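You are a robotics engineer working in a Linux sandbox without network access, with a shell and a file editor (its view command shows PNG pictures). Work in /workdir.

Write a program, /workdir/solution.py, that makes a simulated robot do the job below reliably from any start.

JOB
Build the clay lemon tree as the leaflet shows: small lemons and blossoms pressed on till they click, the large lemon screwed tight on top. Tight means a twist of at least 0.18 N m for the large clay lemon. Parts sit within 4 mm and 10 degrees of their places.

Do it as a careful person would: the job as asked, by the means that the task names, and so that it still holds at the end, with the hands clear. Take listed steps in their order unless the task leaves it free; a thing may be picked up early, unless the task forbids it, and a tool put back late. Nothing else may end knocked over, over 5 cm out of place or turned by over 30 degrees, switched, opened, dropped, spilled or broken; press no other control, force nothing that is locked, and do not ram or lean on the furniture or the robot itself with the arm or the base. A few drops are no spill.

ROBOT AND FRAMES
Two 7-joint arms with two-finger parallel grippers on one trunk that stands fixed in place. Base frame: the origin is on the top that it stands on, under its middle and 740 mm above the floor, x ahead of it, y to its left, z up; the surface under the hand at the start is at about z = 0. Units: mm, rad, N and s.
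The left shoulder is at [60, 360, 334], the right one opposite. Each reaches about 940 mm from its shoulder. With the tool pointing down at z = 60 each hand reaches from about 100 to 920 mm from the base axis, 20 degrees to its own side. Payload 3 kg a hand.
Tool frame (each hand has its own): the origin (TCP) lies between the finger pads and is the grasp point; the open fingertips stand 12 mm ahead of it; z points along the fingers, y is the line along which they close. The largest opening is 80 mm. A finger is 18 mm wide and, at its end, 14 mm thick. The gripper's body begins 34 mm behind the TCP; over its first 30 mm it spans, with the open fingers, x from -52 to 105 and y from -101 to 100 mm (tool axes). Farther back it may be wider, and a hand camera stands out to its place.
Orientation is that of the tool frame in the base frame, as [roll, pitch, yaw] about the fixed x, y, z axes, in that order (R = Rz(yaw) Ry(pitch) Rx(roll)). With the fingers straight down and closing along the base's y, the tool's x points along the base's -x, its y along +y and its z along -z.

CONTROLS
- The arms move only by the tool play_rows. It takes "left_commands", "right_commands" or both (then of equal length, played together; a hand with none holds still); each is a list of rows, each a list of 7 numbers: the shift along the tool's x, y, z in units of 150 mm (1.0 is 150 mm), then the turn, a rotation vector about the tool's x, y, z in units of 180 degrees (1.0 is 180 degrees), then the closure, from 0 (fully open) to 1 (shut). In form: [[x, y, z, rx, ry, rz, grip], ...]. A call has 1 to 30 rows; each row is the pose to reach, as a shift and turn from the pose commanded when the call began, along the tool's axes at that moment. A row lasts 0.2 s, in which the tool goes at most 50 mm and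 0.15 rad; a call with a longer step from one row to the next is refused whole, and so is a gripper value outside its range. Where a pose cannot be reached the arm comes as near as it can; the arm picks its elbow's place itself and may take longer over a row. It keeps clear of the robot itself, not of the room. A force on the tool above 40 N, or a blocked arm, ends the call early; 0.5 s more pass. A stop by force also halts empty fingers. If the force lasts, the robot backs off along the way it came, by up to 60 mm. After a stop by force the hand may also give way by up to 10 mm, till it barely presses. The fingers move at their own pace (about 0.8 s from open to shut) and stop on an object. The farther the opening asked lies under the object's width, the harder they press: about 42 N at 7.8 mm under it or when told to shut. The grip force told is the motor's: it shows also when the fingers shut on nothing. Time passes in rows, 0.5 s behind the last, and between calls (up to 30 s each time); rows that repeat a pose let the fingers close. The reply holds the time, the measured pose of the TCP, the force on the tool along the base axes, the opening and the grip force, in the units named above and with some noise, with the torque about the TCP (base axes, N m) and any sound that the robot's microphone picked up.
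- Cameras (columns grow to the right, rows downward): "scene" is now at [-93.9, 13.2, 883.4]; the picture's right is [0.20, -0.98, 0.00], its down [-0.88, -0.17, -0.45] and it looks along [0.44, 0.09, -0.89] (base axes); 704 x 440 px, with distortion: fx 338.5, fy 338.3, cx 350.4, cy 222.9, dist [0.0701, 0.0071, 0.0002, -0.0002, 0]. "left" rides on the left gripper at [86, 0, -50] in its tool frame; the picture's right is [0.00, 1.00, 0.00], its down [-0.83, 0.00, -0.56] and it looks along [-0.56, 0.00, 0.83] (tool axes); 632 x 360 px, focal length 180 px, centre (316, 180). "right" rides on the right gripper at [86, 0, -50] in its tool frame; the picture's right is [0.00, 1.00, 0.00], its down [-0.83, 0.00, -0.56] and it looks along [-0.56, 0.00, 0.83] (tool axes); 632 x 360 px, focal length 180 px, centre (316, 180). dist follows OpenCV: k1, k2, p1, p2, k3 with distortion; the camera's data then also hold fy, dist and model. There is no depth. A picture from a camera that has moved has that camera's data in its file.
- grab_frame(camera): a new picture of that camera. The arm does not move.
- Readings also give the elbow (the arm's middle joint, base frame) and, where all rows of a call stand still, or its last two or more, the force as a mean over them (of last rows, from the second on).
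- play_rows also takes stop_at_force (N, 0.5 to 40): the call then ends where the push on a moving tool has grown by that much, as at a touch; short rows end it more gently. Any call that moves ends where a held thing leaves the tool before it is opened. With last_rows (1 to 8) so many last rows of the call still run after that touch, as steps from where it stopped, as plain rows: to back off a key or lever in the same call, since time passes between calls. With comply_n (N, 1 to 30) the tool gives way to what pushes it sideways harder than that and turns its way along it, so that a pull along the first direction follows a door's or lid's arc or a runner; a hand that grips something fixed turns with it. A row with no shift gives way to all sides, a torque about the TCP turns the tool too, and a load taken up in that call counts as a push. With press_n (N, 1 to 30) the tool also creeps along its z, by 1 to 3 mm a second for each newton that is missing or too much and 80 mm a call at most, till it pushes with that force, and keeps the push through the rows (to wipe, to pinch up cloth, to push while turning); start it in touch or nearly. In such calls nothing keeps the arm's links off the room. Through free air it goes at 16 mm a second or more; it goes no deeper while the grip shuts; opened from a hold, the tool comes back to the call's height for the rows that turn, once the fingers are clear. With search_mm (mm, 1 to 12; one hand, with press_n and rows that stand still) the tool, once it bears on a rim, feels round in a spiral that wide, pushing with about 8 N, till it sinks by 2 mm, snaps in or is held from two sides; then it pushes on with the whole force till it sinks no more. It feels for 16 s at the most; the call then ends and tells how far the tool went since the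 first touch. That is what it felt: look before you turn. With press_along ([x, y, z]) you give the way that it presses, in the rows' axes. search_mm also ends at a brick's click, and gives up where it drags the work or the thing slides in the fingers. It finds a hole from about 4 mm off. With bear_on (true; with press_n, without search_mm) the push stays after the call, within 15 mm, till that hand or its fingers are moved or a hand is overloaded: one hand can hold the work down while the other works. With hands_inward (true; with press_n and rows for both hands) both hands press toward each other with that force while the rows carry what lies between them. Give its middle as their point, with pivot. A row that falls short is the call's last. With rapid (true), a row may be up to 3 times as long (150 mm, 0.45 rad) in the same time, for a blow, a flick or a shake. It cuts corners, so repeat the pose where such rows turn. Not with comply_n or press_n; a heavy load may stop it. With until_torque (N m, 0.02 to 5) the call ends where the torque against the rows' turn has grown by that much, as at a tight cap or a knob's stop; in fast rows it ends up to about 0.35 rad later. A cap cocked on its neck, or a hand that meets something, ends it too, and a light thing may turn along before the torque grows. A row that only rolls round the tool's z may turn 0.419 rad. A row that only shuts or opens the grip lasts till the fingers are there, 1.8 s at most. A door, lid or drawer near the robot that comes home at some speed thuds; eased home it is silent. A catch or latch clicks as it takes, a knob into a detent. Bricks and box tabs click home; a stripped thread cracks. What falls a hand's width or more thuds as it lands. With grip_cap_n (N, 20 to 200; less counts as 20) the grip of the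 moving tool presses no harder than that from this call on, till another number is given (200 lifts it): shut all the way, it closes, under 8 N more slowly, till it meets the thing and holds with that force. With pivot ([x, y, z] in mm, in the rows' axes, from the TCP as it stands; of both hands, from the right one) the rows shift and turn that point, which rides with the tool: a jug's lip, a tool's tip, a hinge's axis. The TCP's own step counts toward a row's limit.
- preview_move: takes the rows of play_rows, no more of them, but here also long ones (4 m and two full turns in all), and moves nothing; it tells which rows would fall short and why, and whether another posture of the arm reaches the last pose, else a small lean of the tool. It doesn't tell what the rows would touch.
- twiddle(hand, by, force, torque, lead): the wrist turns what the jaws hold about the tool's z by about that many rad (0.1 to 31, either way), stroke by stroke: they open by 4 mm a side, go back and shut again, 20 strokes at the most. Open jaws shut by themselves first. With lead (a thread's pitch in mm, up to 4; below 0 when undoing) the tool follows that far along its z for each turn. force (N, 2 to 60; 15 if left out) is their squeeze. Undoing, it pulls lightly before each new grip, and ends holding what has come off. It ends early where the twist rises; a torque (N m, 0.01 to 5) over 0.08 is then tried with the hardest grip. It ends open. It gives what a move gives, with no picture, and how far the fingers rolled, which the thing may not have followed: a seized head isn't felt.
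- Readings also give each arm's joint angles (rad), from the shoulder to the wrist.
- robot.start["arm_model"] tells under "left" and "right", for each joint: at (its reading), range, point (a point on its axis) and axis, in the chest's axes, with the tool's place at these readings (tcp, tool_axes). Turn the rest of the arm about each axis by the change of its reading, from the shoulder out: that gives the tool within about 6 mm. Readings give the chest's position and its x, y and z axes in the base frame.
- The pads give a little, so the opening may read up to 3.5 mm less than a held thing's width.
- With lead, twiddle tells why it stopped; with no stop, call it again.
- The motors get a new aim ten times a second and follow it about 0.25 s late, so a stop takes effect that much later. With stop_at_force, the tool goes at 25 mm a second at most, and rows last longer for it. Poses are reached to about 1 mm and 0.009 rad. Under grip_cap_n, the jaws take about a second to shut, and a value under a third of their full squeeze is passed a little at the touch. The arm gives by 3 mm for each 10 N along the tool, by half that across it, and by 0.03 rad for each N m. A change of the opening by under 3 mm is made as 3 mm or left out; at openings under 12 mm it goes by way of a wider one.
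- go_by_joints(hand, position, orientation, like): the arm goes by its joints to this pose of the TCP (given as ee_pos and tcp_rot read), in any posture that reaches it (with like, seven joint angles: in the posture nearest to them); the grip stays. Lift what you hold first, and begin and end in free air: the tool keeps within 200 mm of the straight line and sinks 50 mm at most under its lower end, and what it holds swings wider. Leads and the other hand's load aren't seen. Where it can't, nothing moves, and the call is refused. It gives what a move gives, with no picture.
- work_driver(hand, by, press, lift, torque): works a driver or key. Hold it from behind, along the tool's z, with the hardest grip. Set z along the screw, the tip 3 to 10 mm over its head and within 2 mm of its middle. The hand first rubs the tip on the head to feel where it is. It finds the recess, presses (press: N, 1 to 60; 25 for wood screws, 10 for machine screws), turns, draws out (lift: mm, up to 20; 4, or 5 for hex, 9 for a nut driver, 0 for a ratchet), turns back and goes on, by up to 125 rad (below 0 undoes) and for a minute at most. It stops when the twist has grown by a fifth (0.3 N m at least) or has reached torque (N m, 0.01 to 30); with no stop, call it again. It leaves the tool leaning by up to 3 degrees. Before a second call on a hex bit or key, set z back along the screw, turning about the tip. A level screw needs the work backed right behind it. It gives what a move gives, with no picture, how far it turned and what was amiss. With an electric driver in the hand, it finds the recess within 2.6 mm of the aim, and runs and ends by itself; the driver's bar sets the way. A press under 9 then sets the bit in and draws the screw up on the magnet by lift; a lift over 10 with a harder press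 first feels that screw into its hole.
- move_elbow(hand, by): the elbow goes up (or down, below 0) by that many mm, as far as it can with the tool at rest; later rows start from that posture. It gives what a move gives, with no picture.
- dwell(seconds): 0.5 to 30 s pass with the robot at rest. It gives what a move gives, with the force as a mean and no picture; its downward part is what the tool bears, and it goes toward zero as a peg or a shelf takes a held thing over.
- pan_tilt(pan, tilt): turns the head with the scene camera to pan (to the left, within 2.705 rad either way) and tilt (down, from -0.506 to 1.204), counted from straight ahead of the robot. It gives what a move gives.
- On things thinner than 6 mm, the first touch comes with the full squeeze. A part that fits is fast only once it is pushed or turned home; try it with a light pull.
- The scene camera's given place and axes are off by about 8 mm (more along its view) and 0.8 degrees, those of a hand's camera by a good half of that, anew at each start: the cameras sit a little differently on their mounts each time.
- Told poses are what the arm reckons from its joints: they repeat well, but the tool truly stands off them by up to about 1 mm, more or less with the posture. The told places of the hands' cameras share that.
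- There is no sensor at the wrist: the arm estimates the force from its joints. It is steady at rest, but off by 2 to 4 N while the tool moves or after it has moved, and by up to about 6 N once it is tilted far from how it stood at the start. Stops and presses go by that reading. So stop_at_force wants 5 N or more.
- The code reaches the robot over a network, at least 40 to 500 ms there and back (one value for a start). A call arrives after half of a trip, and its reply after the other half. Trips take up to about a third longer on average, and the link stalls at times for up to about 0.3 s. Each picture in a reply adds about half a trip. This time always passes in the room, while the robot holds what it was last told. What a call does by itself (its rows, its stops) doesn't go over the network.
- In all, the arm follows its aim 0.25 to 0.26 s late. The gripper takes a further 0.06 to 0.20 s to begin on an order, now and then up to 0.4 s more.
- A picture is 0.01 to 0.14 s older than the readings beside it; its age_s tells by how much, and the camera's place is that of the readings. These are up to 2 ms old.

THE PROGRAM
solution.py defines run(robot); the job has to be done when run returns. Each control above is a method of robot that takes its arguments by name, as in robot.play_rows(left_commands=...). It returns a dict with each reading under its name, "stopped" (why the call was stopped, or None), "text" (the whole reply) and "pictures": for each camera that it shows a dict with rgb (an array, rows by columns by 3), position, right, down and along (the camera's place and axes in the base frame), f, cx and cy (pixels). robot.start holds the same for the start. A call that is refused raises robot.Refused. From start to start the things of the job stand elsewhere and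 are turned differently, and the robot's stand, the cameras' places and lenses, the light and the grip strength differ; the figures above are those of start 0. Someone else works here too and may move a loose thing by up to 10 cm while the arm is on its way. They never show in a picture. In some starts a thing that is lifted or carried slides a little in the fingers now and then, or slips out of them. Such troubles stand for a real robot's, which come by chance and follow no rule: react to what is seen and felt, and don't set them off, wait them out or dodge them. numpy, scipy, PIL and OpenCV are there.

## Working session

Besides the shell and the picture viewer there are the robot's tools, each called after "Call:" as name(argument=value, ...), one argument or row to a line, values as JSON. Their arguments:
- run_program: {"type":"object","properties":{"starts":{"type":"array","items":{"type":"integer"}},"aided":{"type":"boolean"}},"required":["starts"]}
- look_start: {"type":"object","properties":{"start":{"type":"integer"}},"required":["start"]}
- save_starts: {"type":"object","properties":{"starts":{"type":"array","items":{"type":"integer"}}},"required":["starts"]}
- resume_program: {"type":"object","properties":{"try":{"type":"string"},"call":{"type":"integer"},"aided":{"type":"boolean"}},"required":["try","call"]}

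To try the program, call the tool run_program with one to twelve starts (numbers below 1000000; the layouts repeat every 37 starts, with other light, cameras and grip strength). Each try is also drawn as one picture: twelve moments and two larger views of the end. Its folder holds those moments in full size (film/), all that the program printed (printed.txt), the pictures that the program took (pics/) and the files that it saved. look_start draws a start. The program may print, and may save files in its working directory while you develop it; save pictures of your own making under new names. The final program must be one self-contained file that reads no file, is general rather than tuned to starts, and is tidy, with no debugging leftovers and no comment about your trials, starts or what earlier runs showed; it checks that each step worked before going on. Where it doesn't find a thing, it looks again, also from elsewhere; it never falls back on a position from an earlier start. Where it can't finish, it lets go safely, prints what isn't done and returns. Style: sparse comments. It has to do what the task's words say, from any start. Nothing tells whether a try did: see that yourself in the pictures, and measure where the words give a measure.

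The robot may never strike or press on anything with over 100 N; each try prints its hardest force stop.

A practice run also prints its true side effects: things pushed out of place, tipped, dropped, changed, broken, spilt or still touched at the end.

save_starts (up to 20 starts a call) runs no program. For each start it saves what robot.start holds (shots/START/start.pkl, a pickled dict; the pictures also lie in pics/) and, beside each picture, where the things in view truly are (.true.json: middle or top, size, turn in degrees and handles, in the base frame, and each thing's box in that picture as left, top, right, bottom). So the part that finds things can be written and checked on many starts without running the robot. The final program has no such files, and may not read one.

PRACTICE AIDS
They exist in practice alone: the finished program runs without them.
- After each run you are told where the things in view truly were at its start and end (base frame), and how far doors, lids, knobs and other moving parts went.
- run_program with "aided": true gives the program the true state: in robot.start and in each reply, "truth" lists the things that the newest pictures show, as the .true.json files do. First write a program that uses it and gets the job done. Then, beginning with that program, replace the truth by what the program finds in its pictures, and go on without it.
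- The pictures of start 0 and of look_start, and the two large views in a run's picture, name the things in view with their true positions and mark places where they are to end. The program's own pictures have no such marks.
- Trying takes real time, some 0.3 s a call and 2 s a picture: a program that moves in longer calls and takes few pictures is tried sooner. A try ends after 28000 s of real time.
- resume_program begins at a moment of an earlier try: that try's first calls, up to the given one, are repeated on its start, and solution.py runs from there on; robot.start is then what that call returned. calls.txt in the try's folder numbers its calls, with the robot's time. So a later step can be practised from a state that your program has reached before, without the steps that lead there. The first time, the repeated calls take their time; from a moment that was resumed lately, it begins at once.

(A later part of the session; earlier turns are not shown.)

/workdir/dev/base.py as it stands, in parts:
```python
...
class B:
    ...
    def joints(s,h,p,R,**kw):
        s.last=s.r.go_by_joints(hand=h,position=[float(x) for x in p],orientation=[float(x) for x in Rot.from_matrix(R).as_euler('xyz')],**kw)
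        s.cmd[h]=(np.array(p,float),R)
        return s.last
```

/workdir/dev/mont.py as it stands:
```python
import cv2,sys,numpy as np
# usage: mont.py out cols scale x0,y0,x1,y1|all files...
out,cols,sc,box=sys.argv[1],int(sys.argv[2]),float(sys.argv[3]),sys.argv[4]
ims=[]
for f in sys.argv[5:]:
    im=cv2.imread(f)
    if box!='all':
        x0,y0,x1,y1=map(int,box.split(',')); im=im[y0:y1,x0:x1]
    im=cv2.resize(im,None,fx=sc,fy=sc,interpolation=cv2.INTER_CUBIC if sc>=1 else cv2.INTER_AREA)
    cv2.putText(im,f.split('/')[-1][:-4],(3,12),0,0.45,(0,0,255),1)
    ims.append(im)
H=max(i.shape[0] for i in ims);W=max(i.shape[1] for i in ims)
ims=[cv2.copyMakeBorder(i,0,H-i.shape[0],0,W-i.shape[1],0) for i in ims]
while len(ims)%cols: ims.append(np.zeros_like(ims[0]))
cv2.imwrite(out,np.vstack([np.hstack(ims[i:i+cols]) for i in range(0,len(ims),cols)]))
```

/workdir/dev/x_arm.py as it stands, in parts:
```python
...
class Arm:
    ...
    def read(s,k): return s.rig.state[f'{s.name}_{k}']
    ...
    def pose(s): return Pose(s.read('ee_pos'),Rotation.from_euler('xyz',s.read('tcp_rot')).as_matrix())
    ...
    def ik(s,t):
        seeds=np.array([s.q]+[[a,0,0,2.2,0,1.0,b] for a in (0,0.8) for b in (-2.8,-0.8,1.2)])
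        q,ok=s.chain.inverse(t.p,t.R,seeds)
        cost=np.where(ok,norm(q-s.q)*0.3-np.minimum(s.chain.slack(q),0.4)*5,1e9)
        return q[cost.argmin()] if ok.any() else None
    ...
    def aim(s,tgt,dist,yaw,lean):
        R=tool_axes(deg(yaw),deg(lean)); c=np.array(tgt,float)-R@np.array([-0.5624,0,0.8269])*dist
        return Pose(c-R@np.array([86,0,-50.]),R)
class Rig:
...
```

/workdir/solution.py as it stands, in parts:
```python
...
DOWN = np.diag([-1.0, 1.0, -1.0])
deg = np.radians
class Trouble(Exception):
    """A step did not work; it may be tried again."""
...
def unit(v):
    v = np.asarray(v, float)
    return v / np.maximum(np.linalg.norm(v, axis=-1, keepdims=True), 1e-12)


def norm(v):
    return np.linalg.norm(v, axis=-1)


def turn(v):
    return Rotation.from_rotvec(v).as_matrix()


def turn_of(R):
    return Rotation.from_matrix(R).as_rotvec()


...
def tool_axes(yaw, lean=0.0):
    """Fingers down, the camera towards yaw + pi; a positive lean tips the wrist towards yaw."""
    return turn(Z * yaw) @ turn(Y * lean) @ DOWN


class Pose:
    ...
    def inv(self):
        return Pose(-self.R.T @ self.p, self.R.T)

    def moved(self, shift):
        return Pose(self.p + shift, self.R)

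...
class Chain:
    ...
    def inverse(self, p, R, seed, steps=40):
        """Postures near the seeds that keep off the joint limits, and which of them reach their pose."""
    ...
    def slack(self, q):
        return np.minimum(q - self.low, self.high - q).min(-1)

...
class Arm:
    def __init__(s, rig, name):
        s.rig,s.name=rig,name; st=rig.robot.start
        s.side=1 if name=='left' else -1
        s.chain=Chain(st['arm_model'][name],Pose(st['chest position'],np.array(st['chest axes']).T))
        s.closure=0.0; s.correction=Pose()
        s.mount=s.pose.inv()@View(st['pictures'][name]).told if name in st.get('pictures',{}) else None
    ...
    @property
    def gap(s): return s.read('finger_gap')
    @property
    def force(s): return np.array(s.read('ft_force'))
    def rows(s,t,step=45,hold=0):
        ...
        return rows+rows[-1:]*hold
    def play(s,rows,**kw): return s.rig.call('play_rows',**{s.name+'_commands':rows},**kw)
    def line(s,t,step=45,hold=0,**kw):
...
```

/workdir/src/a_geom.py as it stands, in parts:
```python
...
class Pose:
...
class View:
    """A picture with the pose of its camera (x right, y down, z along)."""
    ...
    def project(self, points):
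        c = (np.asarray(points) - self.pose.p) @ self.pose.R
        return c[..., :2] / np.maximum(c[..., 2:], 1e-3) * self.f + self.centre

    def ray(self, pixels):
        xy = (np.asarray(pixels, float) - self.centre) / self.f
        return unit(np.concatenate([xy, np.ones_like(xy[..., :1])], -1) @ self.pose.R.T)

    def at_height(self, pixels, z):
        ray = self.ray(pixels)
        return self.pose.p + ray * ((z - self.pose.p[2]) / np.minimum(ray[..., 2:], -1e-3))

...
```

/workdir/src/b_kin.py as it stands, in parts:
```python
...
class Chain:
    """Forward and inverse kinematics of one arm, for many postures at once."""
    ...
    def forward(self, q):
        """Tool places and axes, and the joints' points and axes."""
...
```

Call:
run_program(
  starts=[0],
  aided=true,
)

```text
start 0: the program crashed; ended at 14 s after 9 calls; force stops 0; side effects: none; picture: runs/007_start0/film.png
truly, at the start (base frame, mm): majolica pot middle [284.0, 52.0, 100.0], turned -4.0 degrees; long trunk piece middle [240.0, 380.0, 27.0], turned -177.0 degrees; long trunk piece middle [242.0, 459.0, 18.0], turned 31.0 degrees; short trunk piece middle [216.0, 274.0, 18.0], turned -90.0 degrees; large leafy branch middle [368.0, 303.0, 19.0], turned -90.0 degrees; small leafy branch middle [476.0, -289.0, 19.0], turned 84.0 degrees; small clay lemon middle [354.0, -109.0, 25.0], turned -120.0 degrees; small clay lemon middle [363.0, -268.0, 25.0], turned -103.0 degrees; small clay lemon middle [270.0, -236.0, 31.0], turned -90.0 degrees; small clay lemon middle [265.0, -311.0, 25.0], turned -11.0 degrees; white clay blossom middle [437.0, -50.0, 10.0], turned -34.0 degrees; white clay blossom middle [220.0, -129.0, 20.0], turned 83.0 degrees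; white clay blossom middle [212.0, -236.0, 20.0], turned -90.0 degrees; white clay blossom middle [212.0, -294.0, 20.0], turned -90.0 degrees; small clay lemon middle [194.0, -51.0, 15.0], turned 115.0 degrees; small clay lemon middle [343.0, -212.0, 25.0], turned -145.0 degrees
truly, at the end (base frame, mm): majolica pot middle [284.0, 52.0, 100.0], turned -4.0 degrees; long trunk piece middle [240.0, 380.0, 27.0], turned -177.0 degrees; long trunk piece middle [242.0, 459.0, 18.0], turned 31.0 degrees; short trunk piece middle [216.0, 274.0, 18.0], turned -90.0 degrees; large leafy branch middle [368.0, 303.0, 19.0], turned -90.0 degrees; small leafy branch middle [476.0, -289.0, 19.0], turned 84.0 degrees; small clay lemon middle [354.0, -109.0, 25.0], turned -120.0 degrees; small clay lemon middle [363.0, -268.0, 25.0], turned -103.0 degrees; small clay lemon middle [270.0, -236.0, 31.0], turned -90.0 degrees; small clay lemon middle [265.0, -311.0, 25.0], turned -11.0 degrees; white clay blossom middle [437.0, -50.0, 10.0], turned -34.0 degrees; white clay blossom middle [220.0, -129.0, 20.0], turned 83.0 degrees; white clay blossom middle [212.0, -236.0, 20.0], turned -90.0 degrees; white clay blossom middle [212.0, -294.0, 20.0], turned -90.0 degrees; small clay lemon middle [194.0, -51.0, 15.0], turned 115.0 degrees; small clay lemon middle [343.0, -212.0, 25.0], turned -145.0 degrees
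[ 342. -230.  280.] t 3.7 [341.9, -230.3, 280.0] F [1.8, -0.9, 0.3] T [0.0, 0.16, -0.02] gap 79.9 0.0 |
  err [-0.01 -0.3  -0.47] [-0.04  0.2  -0.08] [ 0.136 -0.305  0.175  2.503  0.211  1.515  0.215] 0.85
0.47
[ 290. -204.  288.] t 6.8 [292.9, -206.7, 287.6] F [0.6, 0.1, -0.3] T [0.08, 0.02, 0.11] gap 79.9 0.1 | the right forearm leant on something, up to 72 N hardest press of base, trunk or arm so far: 39 N stops so far: 1 stopped (right hand): the arm was blocked (forearm on something outside); the commanded pose is now the measured one
  err [ 2.45 -2.56 -0.67] [ 1.39 -1.09 -3.85] [ 0.661 -0.677  0.024  2.784 -0.155  1.269 -0.583] 1.55
0.79
[ 387. -165.  301.] t 8.7 [316.1, -197.2, 291.7] F [-1.9, -1.3, 1.0] T [0.05, -0.07, 0.13] gap 79.9 0.1 | the right forearm leant on something, up to 19 N hardest press of base, trunk or arm so far: 39 N stops so far: 2 stopped (right hand): the arm was blocked; the commanded pose is now the measured one
  err [-70.66 -31.9   -8.92] [ 15.91  -0.47 -70.85] [ 0.726 -0.656 -0.066  2.766 -0.218  1.185 -0.93 ] 0.95
0.48
[275.  30. 297.] t 13.3 [275.3, 30.0, 297.3] F [-0.3, -1.6, 0.9] T [0.14, 0.14, -0.09] gap 79.9 0.0 | hardest press of base, trunk or arm so far: 39 N stops so far: 2
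  err [ 0.4  -0.08  0.  ] [ 0.32 -0.11  0.09] [ 0.021 -0.492  0.991  2.436  0.475  1.038  1.744] 2.34
0.62
Traceback (most recent call last):
  File "solution.py", line 235, in run
    t=a.aim(tgt,dist,yaw,lean); t0=time.time(); r=a.go(t); brief(r,a.name,str(t.p.round())); print('  err',(a.pose.p-t.p).round(2),np.degrees(turn_of(a.pose.R.T@t.R)).round(2),a.q,round(time.time()-t0,2))
                                                  ~~~~^^^
  File "solution.py", line 209, in go
    return s.rig.call('go_by_joints',hand=s.name,position=t.p.tolist(),orientation=Rotation.from_matrix(t.R).as_euler('xyz').tolist(),like=q.tolist())
                                                                                                                                           ^^^^^^^^
AttributeError: 'NoneType' object has no attribute 'tolist'
```

```bash
cd /workdir; cat > dev/t_wall.py <<'E'
import pickle,time
exec(open('src/a_geom.py').read()+open('src/b_kin.py').read())
def V(n): return View(list(pickle.load(open(f'runs/006_start0/c_{n}.pkl','rb'))['pictures'].values())[0])
for n,pts in (('r2',[(362,250),(440,359),(190,300)]),('r3',[(1067-704,668-440),(1270-704,359),(880-704,730-440)])):
    v=V(n); print(n,v.at_height(np.array([[631-x,359-y] for x,y in pts]),0).round())
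st=pickle.load(open('shots/0/start.pkl','rb'))
ch=Chain(st['arm_model']['right'],Pose(st['chest position']))
for q in ([0.661,-0.677,0.024,2.784,-0.155,1.269,-0.583],[0.726,-0.656,-0.066,2.766,-0.218,1.185,-0.93]):
    p,R,pts,ax=ch.forward(q); print(pts[0].round(),ax[0,3].round(2))
# window frame corner from two views
def tri(obs):
    A=0;b=0
    for n,(x,y) in obs:
        v=V(n); r=v.ray([631-x,359-y]); M=np.eye(3)-np.outer(r,r); A=A+M; b=b+M@v.pose.p
    return np.linalg.solve(A,b).round()
print('frame corner',tri([('r2',(366,641-440)),('r3',(1072-704,598-440)),('r4',(1074-704,1107-880))]))
print('leaflet corner',tri([('r2',(173,655-440)),('r3',(857-704,567-440)),('r4',(875-704,1092-880))]))
E
python3 dev/t_wall.py; ls runs/007_start0/film
```

```text
r2 [[ 683. -544.    0.]
 [ 425. -535.    0.]
 [ 693.  -96.    0.]]
r3 [[ 675. -534.    0.]
 [ 345. -534.    0.]
 [ 687. -125.    0.]]
[[  60. -360.  334.]
 [  60. -360.  334.]
 [ -96. -482.  580.]
 [ -47. -441.  632.]
 [ 244. -208.  507.]
 [ 244. -208.  507.]
 [ 300. -180.  383.]] [-0.63  0.78 -0.01]
[[  60. -360.  334.]
 [  60. -360.  334.]
 [ -84. -488.  585.]
 [ -32. -449.  635.]
 [ 256. -213.  508.]
 [ 256. -213.  508.]
 [ 317. -176.  390.]] [-0.62  0.78  0.04]
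frame corner [ 656. -511.  195.]
leaflet corner [ 638. -155.  260.]
00_0s.png
01_0s.png
02_7s.png
03_7s.png
04_7s.png
05_7s.png
06_13s.png
07_13s.png
08_13s.png
09_13s.png
10_14s.png
11_14s.png
```

```bash
cd /workdir; cd runs/007_start0/film; python3 ../../../dev/mont.py ../../../pics/m1.png 2 1 all 05* 07*
```

```text
(no output)
```

View /workdir/pics/m1.png

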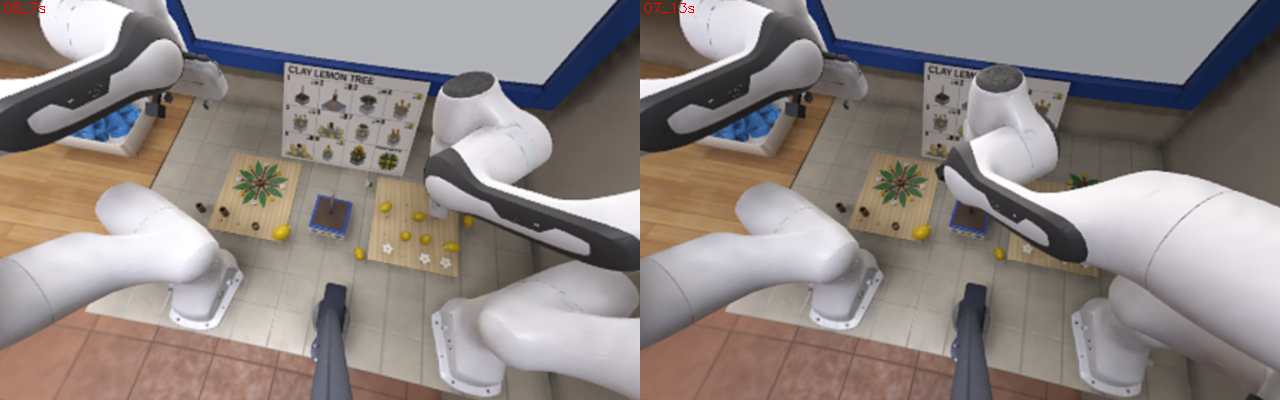

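```bash
cd /workdir
cat > dev/t_lin.py <<'E'
import pickle,time
exec(open('src/a_geom.py').read()+open('src/b_kin.py').read()+open('dev/x_arm.py').read())
class Rb: start=pickle.load(open('shots/0/start.pkl','rb'))
g=Rig(Rb); a=g.right
q0=np.array([0.661,-0.677,0.024,2.784,-0.155,1.269,-0.583]); g.state['right_joint angles']=q0
q=a.ik(a.aim((300,-150,0),400,170,10)); print(q.round(2))
print((np.array([0.726,-0.656,-0.066,2.766,-0.218,1.185,-0.93])-q0)/(q-q0))
g.state['right_joint angles']=np.array([0.726,-0.656,-0.066,2.766,-0.218,1.185,-0.93])
print(a.ik(a.aim((350,-100,0),420,-60,0)).round(3))
E
python3 dev/t_lin.py
```

```text
[ 0.97 -0.59 -0.39  2.72 -0.43  0.9  -2.08]
[0.21196482 0.23796468 0.21887223 0.26567468 0.22505987 0.22807975
 0.2318272 ]
[ 0.033 -0.481  0.981  2.436  0.462  1.038  1.756]
```

```bash
cd /workdir; cat > src/c_world.py <<'E'

# ---------------------------------------------------------------- room and clearances

BOARD_TOP, POT_HALF, POT_TOP, ROD_TOP, SILL = 9.0, 55.0, 60.0, 200.0, 195.0
CORNERS = np.array(list(itertools.product((-1, 1), repeat=3)))
NO_BALLS = np.zeros((0, 4))


def balls(points, radius):
    points = np.reshape(points, (-1, 3))
    return np.column_stack([points, np.broadcast_to(radius, len(points))])


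def chain_of_balls(a, b, radius, spacing=None):
    count = int(np.ceil(norm(np.subtract(b, a)) / (spacing or radius))) + 1
    return balls(np.linspace(a, b, count), radius)


def place_balls(pose, local):
    return balls(pose @ local[:, :3], local[:, 3])


def box_distance(points, half):
    d = np.abs(points) - half
    return norm(np.maximum(d, 0)) + np.minimum(d.max(-1), 0)


def hand_boxes(gap):
    """Middles, half sizes and roundings of boxes that cover a hand, in its tool frame."""
    boxes = [(-20, 20, -101, 101, -52, -34, 2), (-26, 26, -101, 101, -77, -48, 2), (-32, 32, -101, 101, -104, -72, 6),
             (-53, -26, -17, 17, -85, -47, 0), (75, 113, -15, 15, -87, -47, 12), (28, 58, -6, 6, -104, -78, 5),
             (52, 84, -6, 6, -92, -64, 5), (-30, 30, -92, 92, -148, -100, 15), (-50, 50, -50, 50, -305, -92, 40)]
    for inner, outer, back, front, wide in ((0, 14.5, -9, 12, 9), (4, 21, -18, -7, 10), (8, 28, -36, -16, 11)):
        boxes += [(-wide, wide, gap / 2 + inner, gap / 2 + outer, back, front, 1),
                  (-wide, wide, -gap / 2 - outer, -gap / 2 - inner, back, front, 1)]
    boxes = np.array(boxes, float)
    low, high, rounding = boxes[:, 0:6:2], boxes[:, 1:6:2], boxes[:, 6]
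    return (low + high) / 2, (high - low) / 2 - rounding[:, None], rounding


def box_gaps(p, R, gap, obstacles):
    """Least distance between the hand at each pose and the balls."""
    middles, halves, rounding = hand_boxes(gap)
    least = np.full(len(p), 1e3)
    local = np.einsum('nmi,nij->nmj', obstacles[None, :, :3] - p[:, None], R)
    near = box_distance(local - (30, 0, -140), (90, 105, 165)) - obstacles[:, 3] < 30
    poses, which = np.nonzero(near)
    d = box_distance(local[poses, which][:, None] - middles, halves) - rounding
    np.minimum.at(least, poses, d.min(1) - obstacles[which, 3])
    return least


class Room:
    """What stands still: table, boards, pot, walls and leaflet."""

    def __init__(self):
        self.window = np.array([600.0, -500.0])
        self.boards = []
        self.pot = None

    def floor(self, points):
        """Height of the table or of a board under these points."""
        points = np.asarray(points, float)
        z = np.zeros(points.shape[:-1])
        for pose, half in self.boards:
            z[np.all(np.abs(pose.inv() @ points)[..., :2] < half[:2], -1)] = BOARD_TOP
        return z

    def wall_distance(self, points):
        x, y, z = np.moveaxis(points, -1, 0)
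        front, end = self.window
        frame = np.hypot(np.maximum(front - x, 0), np.maximum(SILL - z, 0))
        off_leaflet = np.maximum.reduce([(front - 175 - x) * 0.86 + z * 0.51, z - 270, end + 335 - y, y - end - 810])
        counter = np.maximum(end + 1080 - y, z - 150)
        shelf = np.maximum.reduce([end + 1080 - y, front - 260 - x, 330 - z])
        return np.minimum.reduce([front + 20 - x, y - end + 20, frame, off_leaflet, counter, shelf])

    def distance(self, points):
        d = np.minimum(self.wall_distance(points), points[..., 2])
        for pose, half in self.boards:
            d = np.minimum(d, box_distance(pose.inv() @ points, half))
        if self.pot is not None:
            d = np.minimum(d, box_distance(self.pot.inv() @ points, (POT_HALF, POT_HALF, POT_TOP)))
        return d

    def edges(self):
        """Balls along the rod and the edges that could reach between the corners of the hand."""
        front, end = self.window
        found = [chain_of_balls((front - 175, y, 0), (front - 17, y, 262), 8, 12) for y in (end + 345, end + 800)]
        if self.pot is not None:
            rim = [(a * (POT_HALF - 4), b * (POT_HALF - 4), POT_TOP - 4) for a, b in ((1, 1), (1, -1), (-1, -1), (-1, 1))]
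            local = [chain_of_balls(rim[i - 1], rim[i], 5, 8) for i in range(4)]
            local += [chain_of_balls(corner, corner * (X + Y), 5, 8) for corner in rim]
            local += [chain_of_balls(Z * POT_TOP, Z * (ROD_TOP - 20), 5.7), chain_of_balls(Z * 180, Z * (ROD_TOP - 3), 3.5)]
            found.append(place_balls(self.pot, np.vstack(local)))
        return np.vstack(found)

    def hand_gaps(self, p, R, gap, obstacles, load=NO_BALLS):
        """Least distance of the hand, and of its load, from the room and the obstacles at each pose."""
        middles, halves, rounding = hand_boxes(gap)
        corners = balls(middles[:, None] + CORNERS * halves[:, None], np.repeat(rounding, 8))
        corners = np.vstack([corners, load])
        points = np.einsum('nij,mj->nmi', R, corners[:, :3]) + p[:, None]
        least = np.minimum((self.distance(points) - corners[:, 3]).min(1), box_gaps(p, R, gap, obstacles))
        if len(load):
            least = np.minimum(least, ball_gaps(points[:, -len(load):], load[:, 3], obstacles))
        return least


def ball_gaps(points, radii, obstacles):
    """Least distance between each set of balls and the obstacles."""
    low, high = points.min((0, 1)) - radii.max() - 40, points.max((0, 1)) + radii.max() + 40
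    obstacles = obstacles[np.all((obstacles[:, :3] + obstacles[:, 3:] > low) & (obstacles[:, :3] - obstacles[:, 3:] < high), 1)]
    if not len(obstacles):
        return np.full(len(points), 1e3)
    squares = (points ** 2).sum(-1)[..., None] + (obstacles[:, :3] ** 2).sum(-1) - 2 * points @ obstacles[:, :3].T
    return (np.sqrt(np.maximum(squares, 0)) - radii[:, None] - obstacles[:, 3]).min((1, 2))


LINK_RADII = np.array([64] * 3 + [58] * 3 + [60, 56] + [34] * 4 + [54] * 3)


def link_points(points, axes):
    """Middles of balls that cover the upper arm, the elbow, the forearm and the wrist."""
    shoulder, bend, elbow, wrist = points[:, 1], points[:, 2], points[:, 3], points[:, 5]
    upper = [shoulder + (bend - shoulder) * k for k in (0.35, 0.6, 0.85)]
    root = wrist - axes[:, 4] * np.einsum('ni,ni->n', wrist - elbow, axes[:, 4])[:, None]
    fore = [root + (wrist - root) * k for k in (0.2, 0.4)]
    flank = [root + (wrist - root) * k + axes[:, 5] * side for k in (0.65, 0.85) for side in (-80, 80)]
    return np.stack(upper + [elbow + axes[:, 3] * k for k in (-54, 0, 54)] + fore + flank
                    + [wrist + axes[:, 5] * k for k in (-70, 0, 70)], 1)

E
cat > src/d_arm.py <<'E'

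# ---------------------------------------------------------------- an arm

OPEN = 80.0


class Arm:
    def __init__(self, rig, name):
        self.rig, self.name = rig, name
        start = rig.robot.start
        self.chain = Chain(start['arm_model'][name], Pose(start['chest position'], np.array(start['chest axes']).T))
        self.shoulder = self.chain.points[0]
        self.side = np.sign(self.shoulder[1])
        self.closure = 1 - min(self.gap / OPEN, 1) if self.gap < 78 else 0.0
        self.correction = Pose()
        self.mount = None
        self.load = NO_BALLS
        self.look()

    def reading(self, key):
        return self.rig.state[f'{self.name}_{key}']

    @property
    def pose(self):
        return Pose(self.reading('ee_pos'), Rotation.from_euler('xyz', self.reading('tcp_rot')).as_matrix())

    @property
    def q(self):
        return np.array(self.reading('joint angles'))

    @property
    def gap(self):
        return self.reading('finger_gap')

    @property
    def force(self):
        return np.array(self.reading('ft_force'))

    @property
    def other(self):
        return self.rig.arms[self.rig.arms[0] is self]

    @property
    def camera(self):
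        return self.mount @ self.correction

    def look(self):
        view = View(self.rig.robot.grab_frame(camera=self.name)['pictures'][self.name], self.correction)
        if self.mount is None:
            self.mount = self.pose.inv() @ view.told
        view.tool, view.gap, view.arm = view.told @ self.mount.inv(), self.gap, self
        return view

    def aim(self, target, distance, yaw, lean):
        """The tool pose from which the camera sees the target in the middle of its picture."""
        R = tool_axes(yaw, lean)
        return Pose(target - R @ (self.mount.p + self.mount.axis * distance), R)

    # clearances

    def column(self):
        """Balls that cover what the hand must keep off on the robot's own stand."""
        foot = self.shoulder * (X + Y)
        return np.vstack([chain_of_balls(foot + Z * 60, self.shoulder, 68, 40), balls(self.shoulder, 105),
                          chain_of_balls(foot + (0, 0, 20), foot + (-90, 0, 20), 92, 45),
                          chain_of_balls((15, 0, 20), (15, 0, 70), 55, 25), chain_of_balls((-10, 0, 90), (-60, 0, 800), 42, 35),
                          balls((-90, 0, 880), 110)])

    def body(self):
        p, R, points, axes = self.chain.forward(self.q)
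        hand = [(0, y, -75, 48) for y in (-70, 0, 70)] + [(0, y, -10, 30) for y in (-35, 35)] + [(92, 0, -67, 25)]
        hand += [(0, 0, z, 55) for z in (-130, -190, -250)]
        return np.vstack([balls(link_points(points, axes)[0], LINK_RADII), self.column(),
                          place_balls(Pose(p[0], R[0]), np.vstack([hand, self.load]))])

    def link_gaps(self, q, obstacles):
        """Least distance of the arm's links from the room, the obstacles and the robot itself."""
        p, R, points, axes = self.chain.forward(q)
        links = link_points(points, axes)
        least = np.minimum((self.rig.room.distance(links) - LINK_RADII).min(1), ball_gaps(links, LINK_RADII, obstacles))
        least = np.minimum(least, ball_gaps(links, LINK_RADII, self.other.body()) - 10)
        return np.minimum(least, ball_gaps(links[:, 8:], LINK_RADII[8:], self.column()) - 5)

    def hand_gaps(self, p, R, gap, obstacles, load=NO_BALLS):
        robot = np.vstack([self.column(), self.other.body()]) + (0, 0, 0, 8)
        return self.rig.room.hand_gaps(p, R, gap, np.vstack([obstacles, robot]), load)

    def gaps(self, q, obstacles):
        p, R = self.chain.forward(q)[:2]
        return np.minimum(self.hand_gaps(p, R, self.gap, obstacles, self.load), self.link_gaps(q, obstacles))

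    def postures(self, ways, obstacles):
        """For each way, a list of tool poses, the best posture at its first pose and that posture's cost."""
        p, R = np.array([[t.p for t in way] for way in ways]), np.array([[t.R for t in way] for way in ways])
        bearing = -self.side * np.arctan2(*(p[:, 0] - self.shoulder).T[1::-1])
        swivels = [(s, r) for s in (-1.5, -0.7, 0, 0.7, 1.5) for r in (-2.7, -0.8, 1.1)]
        seeds = np.array([[self.q] + [(b + s, -0.3, -s * 0.8, 2.3, 0, 1.1, r) for s, r in swivels] for b in bearing])
        q = np.clip(seeds.reshape(-1, 7), self.chain.low + 0.1, self.chain.high - 0.1)
        cost, first = np.zeros(len(q)), None
        for k in range(p.shape[1]):
            before = q
            q, reached = self.chain.inverse(np.repeat(p[:, k], seeds.shape[1], 0), np.repeat(R[:, k], seeds.shape[1], 0),
                                            q, 12 if k else 40)
            first = first if k else q
            cost[~reached | (k > 0) & (np.abs(q - before).max(1) > 1.0)] = np.inf
            live = np.isfinite(cost)
            if not live.any():
                break
            room = self.link_gaps(q[live], obstacles)
            strain = 12 * np.maximum(0.4 - self.chain.slack(q[live]), 0) + 0.06 * np.maximum(50 - room, 0)
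            strain += 6 * np.maximum(0.3 - np.abs(q[live, 5] - np.pi), 0) + 4 * np.maximum(0.9 - q[live, 3], 0)
            cost[live] = np.where(room < 12, np.inf, np.maximum(cost[live], strain))
        cost += 0.15 * norm((first - self.q) * (1, 1, 1, 1, 1, 1, 0.5)) + 0.3 * np.abs(first[:, 2]) + 0.2 * np.abs(first[:, 4])
        cost, first = cost.reshape(len(ways), -1), first.reshape(len(ways), -1, 7)
        best = cost.argmin(1)
        return first[np.arange(len(ways)), best], cost.min(1)

    # moves

    def rows(self, target, step=45.0, hold=0):
        now = self.pose
        shift, spin = now.R.T @ (target.p - now.p), turn_of(now.R.T @ target.R)
        count = int(max(1, np.ceil(norm(shift) / step), np.ceil(norm(spin) / 0.14)))
        rows = [[*(shift * k / count / 150).tolist(), *(spin * k / count / np.pi).tolist(), self.closure] for k in range(1, count + 1)]
        return rows + rows[-1:] * hold

    def play(self, rows, **options):
        return self.rig.call('play_rows', **{self.name + '_commands': rows}, **options)

    def still(self, count=1, **options):
        return self.play([[0, 0, 0, 0, 0, 0, self.closure]] * count, **options)

    def line(self, target, step=45.0, hold=0, **options):
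        for _ in range(8):
            rows = self.rows(target, step, hold)
            reply = self.play(rows[:30], **options)
            if reply['stopped'] or len(rows) <= 30:
                break
        return reply

    def set_gap(self, gap, **options):
        self.closure = float(np.clip(1 - gap / OPEN, 0, 1))
        return self.still(**options)

    def route(self, goal, obstacles):
        """Postures from here to the goal, joined by free straight lines of the joints."""
        start = self.q
        ends = self.gaps(np.array([start, goal]), obstacles)

        def free(a, b):
            q = np.linspace(a, b, int(np.abs(b - a).max() / 0.05) + 3)
            away = np.minimum(ends[0] + 40 * np.abs(q - start).max(1), ends[1] + 40 * np.abs(q - goal).max(1))
            wanted = np.minimum(22, away - 3)
            return all(np.all(self.gaps(q[part], obstacles) > wanted[part]) for part in (np.s_[2::5], np.s_[:]))

        def raised(q, lift):
            p, R = self.chain.forward(q)[:2]
            inward = unit((330 - p[0, 0], self.side * 150 - p[0, 1], 0)) * lift * 0.3
            return self.chain.inverse(p + Z * lift + inward, R, [q], 12)[0][0]

        if free(start, goal):
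            return [goal]
        middle = (start + goal) / 2
        ways = [[raised(middle, lift)] for lift in (60, 130)]
        for lift in (70, 140, 220):
            up, down = raised(start, lift), raised(goal, lift)
            ways += [[up], [down], [up, down], [up, raised((up + down) / 2, 80), down]]
        random = np.random.default_rng(0)
        for spread in np.linspace(0.2, 0.9, 60):
            via = np.clip((up + down) / 2 + random.normal(0, spread, 7), self.chain.low + 0.2, self.chain.high - 0.2)
            ways += [[via], [up, via, down]]
        for way in ways:
            if np.all(self.gaps(np.array(way), obstacles) > 22) and all(map(free, [start] + way, way + [goal])):
                return way + [goal]
        raise Trouble(f'no free way for the {self.name} arm')

    def swing_to(self, q, target=None, splits=2):
        p, R = self.chain.forward(q)[:2]
        target = target or Pose(p[0], R[0])
        try:
            reply = self.rig.call('go_by_joints', hand=self.name, position=target.p.tolist(), like=q.tolist(),
                                  orientation=Rotation.from_matrix(target.R).as_euler('xyz').tolist())
        except self.rig.robot.Refused as refusal:
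            if not splits:
                raise Trouble(f'move refused: {refusal}')
            self.swing_to((self.q + q) / 2, None, splits - 1)
            return self.swing_to(q, target, splits - 1)
        if reply['stopped']:
            raise Trouble(f'move stopped: {reply["stopped"]}')

    def travel(self, target, q=None):
        obstacles = self.rig.obstacles()
        if q is None:
            (q,), (cost,) = self.postures([[target]], obstacles)
            if not np.isfinite(cost):
                raise Trouble(f'the {self.name} arm cannot reach {target.p.round()}')
        way = self.route(q, obstacles)
        for via in way[:-1]:
            self.swing_to(via)
        self.swing_to(q, target)

E
cat > dev/x_rig.py <<'E'
import pickle,time
class Rig:
    def __init__(s,robot):
        s.robot=robot; s.state=dict(robot.start); s.room=Room(); s.room.window=np.array([655.,-511])
        s.room.pot=Pose((284,52,0),turn(Z*deg(-4)))
        s.arms=[Arm(s,'left'),Arm(s,'right')]; s.left,s.right=s.arms; s.extra=NO_BALLS
    def call(s,name,**kw):
        r=getattr(s.robot,name)(**kw); s.state.update(r); return r
    def obstacles(s): return np.vstack([s.room.edges(),s.extra])
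def brief(r,h,tag=''):
    extra=[l for l in r['text'].split('\n') if not l.startswith(('left','right','chest','head','t:','hardest','stops'))]
    print(tag,'t',r['t'],r[h+'_ee_pos'],'F',r[h+'_ft_force'],'gap',r[h+'_finger_gap'],r[h+'_grasp_force'],'|',*extra)
def snap(a,name):
    g=a.rig.robot.grab_frame(camera=a.name); pic=g['pictures'][a.name]; a.rig.truth=g.get('truth')
    pickle.dump({'pic':pic,'state':{k:x for k,x in a.rig.state.items() if k not in('pictures','truth')},'truth':g.get('truth'),'hand':a.name},open(f'c_{name}.pkl','wb'))
    cv2.imwrite(f'c_{name}.png',pic['rgb'][::-1,::-1,::-1])
def shot(a,name,tgt,dist,yaw,lean):
    t=a.aim(np.array(tgt,float),dist,deg(yaw),deg(lean)); t0=time.time()
    c=a.hand_gaps(t.p[None],t.R[None],a.gap,a.rig.obstacles())[0]
    if c<3: print(name,'too tight',c.round(1)); return
    try: a.travel(t)
    except Trouble as e: print(name,e); return
    snap(a,name)
E
cat > dev/e1.py <<'E'
def run(robot):
    g=Rig(robot); L,R=g.left,g.right
    g.extra=balls([(x,y,20) for x in range(190,480,40) for y in [*range(-340,-60,40),*range(180,480,40)]],30)
    L.travel(Pose([330,420,380],DOWN))
    for a in (R,L):
        sd=a.side
        for i,(tgt,dist,yaw,lean) in enumerate([((300,sd*230,0),370,0,34),((300,sd*150,0),380,-sd*80,15),((300,sd*150,0),400,-sd*170,10),((350,sd*100,0),420,sd*60,0),((450,sd*150,0),420,0,0),((200,sd*200,0),370,-sd*30,50)]):
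            shot(a,f'cal_{a.name}{i}',tgt,dist,yaw,lean); print(a.q,a.link_gaps(a.q,g.obstacles()).round())
        if a is R:
            shot(a,'rod0',(284,52,150),170,80,-30)
            shot(a,'rod1',(284,52,190),125,80,-45)
            shot(a,'rod2',(284,52,190),125,35,-45)
            shot(a,'rod3',(284,52,190),125,150,-20)
            shot(a,'sb0',(476,-289,20),170,20,0)
            shot(a,'sb1',(476,-289,20),190,-20,-20)
            shot(a,'sb2',(476,-289,20),170,150,10)
            shot(a,'bl0',(212,-236,20),150,170,-5)
            shot(a,'bl1',(212,-236,20),190,130,-25)
        else:
            shot(a,'lb0',(368,303,15),165,0,0)
            shot(a,'lb1',(368,303,15),200,-90,-25)
            shot(a,'lb2',(368,303,15),200,-160,-25)
            shot(a,'lb3',(368,303,15),160,-120,20)
            shot(a,'ll0',(205,165,22),170,-60,0)
            shot(a,'ll1',(205,165,22),170,-160,0)
            shot(a,'ll2',(205,165,22),150,-110,30)
        a.travel(Pose([330,sd*380,400],DOWN))
    # elbow drift in straight moves
    for a in (R,L):
        a.travel(Pose([300,a.side*200,200],tool_axes(-a.side*1.0))); print(a.q)
        a.still(5); print(a.q)
        brief(a.line(a.pose.moved(-Z*100)),a.name); print(a.q, a.postures([[a.pose]],g.obstacles()))
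        brief(a.line(a.pose.moved(Z*100)),a.name); print(a.q)
        a.travel(Pose([330,a.side*380,400],DOWN))
E
cat src/[a-d]_*.py dev/x_rig.py dev/e1.py > solution.py
```

```text
(no output)
```

Call:
run_program(
  starts=[0],
  aided=true,
)

```text
start 0: the program ran to its end; ended at 121 s after 65 calls; force stops 0; side effects: none; picture: runs/008_start0/film.png
truly, at the start (base frame, mm): majolica pot middle [284.0, 52.0, 100.0], turned -4.0 degrees; long trunk piece middle [240.0, 380.0, 27.0], turned -177.0 degrees; long trunk piece middle [242.0, 459.0, 18.0], turned 31.0 degrees; short trunk piece middle [216.0, 274.0, 18.0], turned -90.0 degrees; large leafy branch middle [368.0, 303.0, 19.0], turned -90.0 degrees; small leafy branch middle [476.0, -289.0, 19.0], turned 84.0 degrees; small clay lemon middle [354.0, -109.0, 25.0], turned -120.0 degrees; small clay lemon middle [363.0, -268.0, 25.0], turned -103.0 degrees; small clay lemon middle [270.0, -236.0, 31.0], turned -90.0 degrees; small clay lemon middle [265.0, -311.0, 25.0], turned -11.0 degrees; white clay blossom middle [437.0, -50.0, 10.0], turned -34.0 degrees; white clay blossom middle [220.0, -129.0, 20.0], turned 83.0 degrees; white clay blossom middle [212.0, -236.0, 20.0], turned -90.0 degrees; white clay blossom middle [212.0, -294.0, 20.0], turned -90.0 degrees; small clay lemon middle [194.0, -51.0, 15.0], turned 115.0 degrees; small clay lemon middle [343.0, -212.0, 25.0], turned -145.0 degrees
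truly, at the end (base frame, mm): majolica pot middle [284.0, 52.0, 100.0], turned -4.0 degrees; long trunk piece middle [240.0, 380.0, 27.0], turned -177.0 degrees; long trunk piece middle [242.0, 459.0, 18.0], turned 31.0 degrees; short trunk piece middle [216.0, 274.0, 18.0], turned -90.0 degrees; large leafy branch middle [368.0, 303.0, 19.0], turned -90.0 degrees; small leafy branch middle [476.0, -289.0, 19.0], turned 84.0 degrees; small clay lemon middle [354.0, -109.0, 25.0], turned -120.0 degrees; small clay lemon middle [363.0, -268.0, 25.0], turned -103.0 degrees; small clay lemon middle [270.0, -236.0, 31.0], turned -90.0 degrees; small clay lemon middle [265.0, -311.0, 25.0], turned -11.0 degrees; white clay blossom middle [437.0, -50.0, 10.0], turned -34.0 degrees; white clay blossom middle [220.0, -129.0, 20.0], turned 83.0 degrees; white clay blossom middle [212.0, -236.0, 20.0], turned -90.0 degrees; white clay blossom middle [212.0, -294.0, 20.0], turned -90.0 degrees; small clay lemon middle [194.0, -51.0, 15.0], turned 115.0 degrees; small clay lemon middle [343.0, -212.0, 25.0], turned -145.0 degrees
[ 0.255 -0.304  0.066  2.506  0.19   1.508  0.243] [63.]
[ 0.291 -0.763  0.401  2.805  0.087  1.243 -0.867] [54.]
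[-0.227 -0.77   0.798  2.709  0.536  0.937 -2.824] [97.]
[-0.031 -0.527  1.035  2.431  0.518  1.056  1.712] [27.]
[-0.237 -1.075  0.873  2.747  0.766  1.349  0.07 ] [58.]
[0.497 0.    0.166 2.293 0.113 1.716 0.106] [107.]
bl0 the right arm cannot reach [ 217. -238.   94.]
bl1 the right arm cannot reach [ 253. -286.  108.]
[ 0.267 -0.3    0.051  2.505  0.187  1.508  0.243] [174.]
[ 1.705 -1.098 -0.876  2.73  -0.77   1.642 -0.007] [92.]
[ 1.56  -0.883 -0.902  2.663 -0.887  1.187 -1.737] [101.]
[ 2.548 -1.103 -1.22   2.367 -1.007  1.463 -3.41 ] [62.]
[ 1.473 -0.913 -0.716  2.773 -0.592  1.208  1.218] [95.]
[6.480e-01 2.000e-03 1.400e-02 2.292e+00 1.100e-01 1.716e+00 1.010e-01] [166.]
ll0 the left arm cannot reach [201. 174. 112.]
ll1 the left arm cannot reach [214. 168. 112.]
ll2 no free way for the left arm
[-0.216 -0.935  0.991  2.967  0.897  1.038 -1.044]
[-0.216 -0.935  0.99   2.967  0.897  1.04  -1.044]
 t 109.4 [299.9, -199.7, 99.9] F [0.0, 0.6, 1.0] gap 79.9 0.0 |
[-0.497 -0.501  1.429  2.971  1.143  0.552 -1.164] (array([[-0.53712751, -0.63962108,  1.50209409,  2.95422158,  1.26006176,
         0.67734281, -1.23007446]]), array([inf]))
 t 110.6 [299.6, -199.9, 200.8] F [-0.5, 1.0, -1.3] gap 79.9 0.2 |
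[-0.209 -0.934  0.984  2.969  0.895  1.037 -1.04 ]
[ 1.464 -1.023 -1.066  2.955 -0.981  1.121  0.284]
[ 1.463 -1.023 -1.066  2.955 -0.979  1.121  0.284]
 t 118.2 [300.0, 200.4, 100.5] F [0.4, 1.0, 0.4] gap 79.9 0.1 |
[ 1.433 -0.279 -1.096  3.019 -0.789  0.353  0.113] (array([[ 1.57968405, -0.37029853, -1.29320357,  2.97687   , -0.97813717,
         0.43518535,  0.24148646]]), array([inf]))
 t 119.5 [300.0, 200.9, 200.3] F [0.5, -0.3, -0.5] gap 79.9 0.0 |
[ 1.246 -0.813 -0.834  2.991 -0.744  0.916  0.112]
```

```bash
cd /workdir
cat > src/e_calib.py <<'E'

# ---------------------------------------------------------------- hand cameras

def hand_mask(view, grow=3):
    """Where the camera's own fingers and palm stand in its picture."""
    mask = np.zeros(view.rgb.shape[:2], np.uint8)
    middles, halves, rounding = hand_boxes(view.gap)
    for i in range(-6, 0):
        pixels = view.project(view.tool @ (middles[i] + CORNERS * (halves[i] + rounding[i])))
        cv2.fillConvexPoly(mask, cv2.convexHull(np.round(pixels).astype(np.int32)), 1)
    mask[-16:] = 1
    return cv2.dilate(mask, np.ones((2 * grow + 1,) * 2, np.uint8)) > 0


def features(view):
    grey = cv2.cvtColor(view.rgb, cv2.COLOR_RGB2GRAY)
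    grey = cv2.normalize(cv2.GaussianBlur(grey, (0, 0), 0.5), None, 0, 255, cv2.NORM_MINMAX)
    sift = cv2.SIFT_create(1500, contrastThreshold=0.015, enable_precise_upscale=True)
    points, looks = sift.detectAndCompute(grey, (~hand_mask(view, 10)).astype(np.uint8))
    if looks is None or len(points) < 2:
        return np.zeros((0, 2)), None
    return np.array([k.pt for k in points]), np.sqrt(looks / looks.sum(1, keepdims=True))


def calibrate(views):
    """How the camera truly sits on its mount, from the same spots seen in several pictures."""
    found = [features(v) for v in views]
    first, second, rays = [], [], []
    for i, j in itertools.combinations([k for k, f in enumerate(found) if f[1] is not None], 2):
        for best, rival in cv2.BFMatcher().knnMatch(found[i][1], found[j][1], k=2):
            if best.distance < 0.8 * rival.distance:
                first.append(i)
                second.append(j)
                rays.append([(*(found[k][0][n] - views[k].centre) / views[k].f, 1) for k, n in ((i, best.queryIdx), (j, best.trainIdx))])
    if len(rays) < 60:
        raise Trouble('too few spots to calibrate the camera')
    first, second, rays = np.array(first), np.array(second), np.array(rays)
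    spread = np.concatenate([[0.01] * 3, [5.0] * 3, np.tile([0.0008] * 3 + [0.35] * 3, len(views))])

    def misses(x):
        shifts = (x * spread).reshape(-1, 6)
        mount, *own = [Pose(s[3:], turn(s[:3])) for s in shifts]
        poses = [v.told @ mount @ o for v, o in zip(views, own)]
        p, R = np.array([c.p for c in poses]), np.array([c.R for c in poses])
        a, b = np.einsum('nij,nj->ni', R[first], rays[:, 0]), np.einsum('nij,nj->ni', R[second], rays[:, 1])
        base = p[second] - p[first]
        slope_a = np.einsum('nij,ni->nj', R[first], np.cross(b, base))[:, :2]
        slope_b = np.einsum('nij,ni->nj', R[second], np.cross(base, a))[:, :2]
        return (a * np.cross(b, base)).sum(1) / np.hypot(norm(slope_a), norm(slope_b)) * views[0].f

    x = np.zeros(len(spread))
    for gate in (10, 6, 3, 1.5, 1, 0.8, 0.8):
        miss = misses(x)
        weight = (np.abs(miss) < 2 * gate) / np.sqrt(1 + (3 * miss / gate) ** 2) / max(gate / 2, 0.6)
        J = np.column_stack([(misses(x + d) - miss) / 0.01 for d in np.eye(len(x)) * 0.01]) * weight[:, None]
        x -= np.linalg.solve(J.T @ J + np.eye(len(x)), J.T @ (miss * weight) + x)
    agreeing = np.abs(misses(x)) < 0.8
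    doubt = np.sqrt(np.diag(np.linalg.inv(J.T @ J + np.eye(len(x))))) * spread
    if agreeing.sum() < 50:
        raise Trouble('the pictures do not agree on the camera')
    shift = (x * spread)[:6]
    return Pose(shift[3:], turn(shift[:3])), doubt[3:6].max()

E
cat > dev/lib.py <<'E'
import pickle,time,glob,sys,os
for _f in sorted(glob.glob('/workdir/src/*.py')): exec(compile(open(_f).read(),_f,'exec'))
MOUNT=Pose((86,0,-50),np.array([[0,-0.8269,-0.5624],[1,0,0],[0,-0.5624,0.8269]]))
def loadview(f,corr=None):
    d=pickle.load(open(f,'rb')); v=View(d['pic'],corr); h=d['hand']
    v.tool=v.told@MOUNT.inv(); v.gap=d['state'][h+'_finger_gap']; v.d=d
    return v
E
cat > dev/t_cal.py <<'E'
exec(open('dev/lib.py').read())
C={}
for h in ('left','right'):
    vs=[loadview(f'runs/008_start0/c_cal_{h}{i}.pkl') for i in range(6)]
    t=time.time(); c,d=calibrate(vs); print(h,c.p.round(2),np.degrees(turn_of(c.R)).round(2),d,time.time()-t); C[h]=(c.p,c.R)
    for k in range(6):
        c,d=calibrate(vs[:k]+vs[k+1:]); print('  wo',k,c.p.round(2),np.degrees(turn_of(c.R)).round(2),d.round(2))
    v=vs[0]; s=v.d['state']; m=Pose(s[h+'_ee_pos'],Rotation.from_euler('xyz',s[h+'_tcp_rot']).as_matrix()).inv()@v.told; print(m.p,m.R.round(4))
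pickle.dump(C,open('dev/corr0.pkl','wb'))
E
python3 dev/t_cal.py; cd runs/008_start0;python3 ../../dev/mont.py ../../pics/m1.png 2 2.4 186,60,446,290 c_rod1.png c_sb1.png c_lb1.png c_lb3.png
```

```text
left [-1.83 -3.84  6.78] [ 0.32 -0.34  0.1 ] 1.0676133864416781 0.6343216896057129
  wo 0 [-1.75 -4.08  5.09] [ 0.27 -0.35  0.08] 1.36
  wo 1 [-1.85 -3.78  6.55] [ 0.31 -0.34  0.03] 1.21
  wo 2 [-2.38 -3.17  7.1 ] [ 0.39 -0.26  0.11] 1.2
  wo 3 [-1.93 -3.35  6.88] [ 0.39 -0.32  0.11] 1.15
  wo 4 [-1.83 -3.03  6.36] [ 0.41 -0.34  0.24] 1.45
  wo 5 [-1.86 -3.28  6.39] [ 0.37 -0.33  0.15] 1.52
[ 86.24037333  -0.24951001 -50.27470292] [[-0.000e+00 -8.262e-01 -5.634e-01]
 [ 1.000e+00 -5.000e-04  6.000e-04]
 [-8.000e-04 -5.634e-01  8.262e-01]]
right [1.91 5.66 6.32] [-0.19 -0.02 -0.36] 0.9673009525544272 0.6351423263549805
  wo 0 [2.17 5.69 6.31] [-0.17 -0.06 -0.37] 1.24
  wo 1 [1.85 5.43 6.29] [-0.21 -0.01 -0.36] 1.02
  wo 2 [1.71 5.79 6.19] [-0.18 -0.01 -0.36] 1.07
  wo 3 [1.95 5.58 6.49] [-0.19 -0.02 -0.37] 1.03
  wo 4 [1.86 5.72 5.29] [-0.19 -0.02 -0.37] 1.37
  wo 5 [2.05 5.67 6.21] [-0.18 -0.05 -0.25] 1.41
[ 86.28313301  -0.70553429 -50.2843234 ] [[ 8.000e-04 -8.281e-01 -5.606e-01]
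 [ 1.000e+00  2.400e-03 -2.100e-03]
 [ 3.100e-03 -5.606e-01  8.281e-01]]
```

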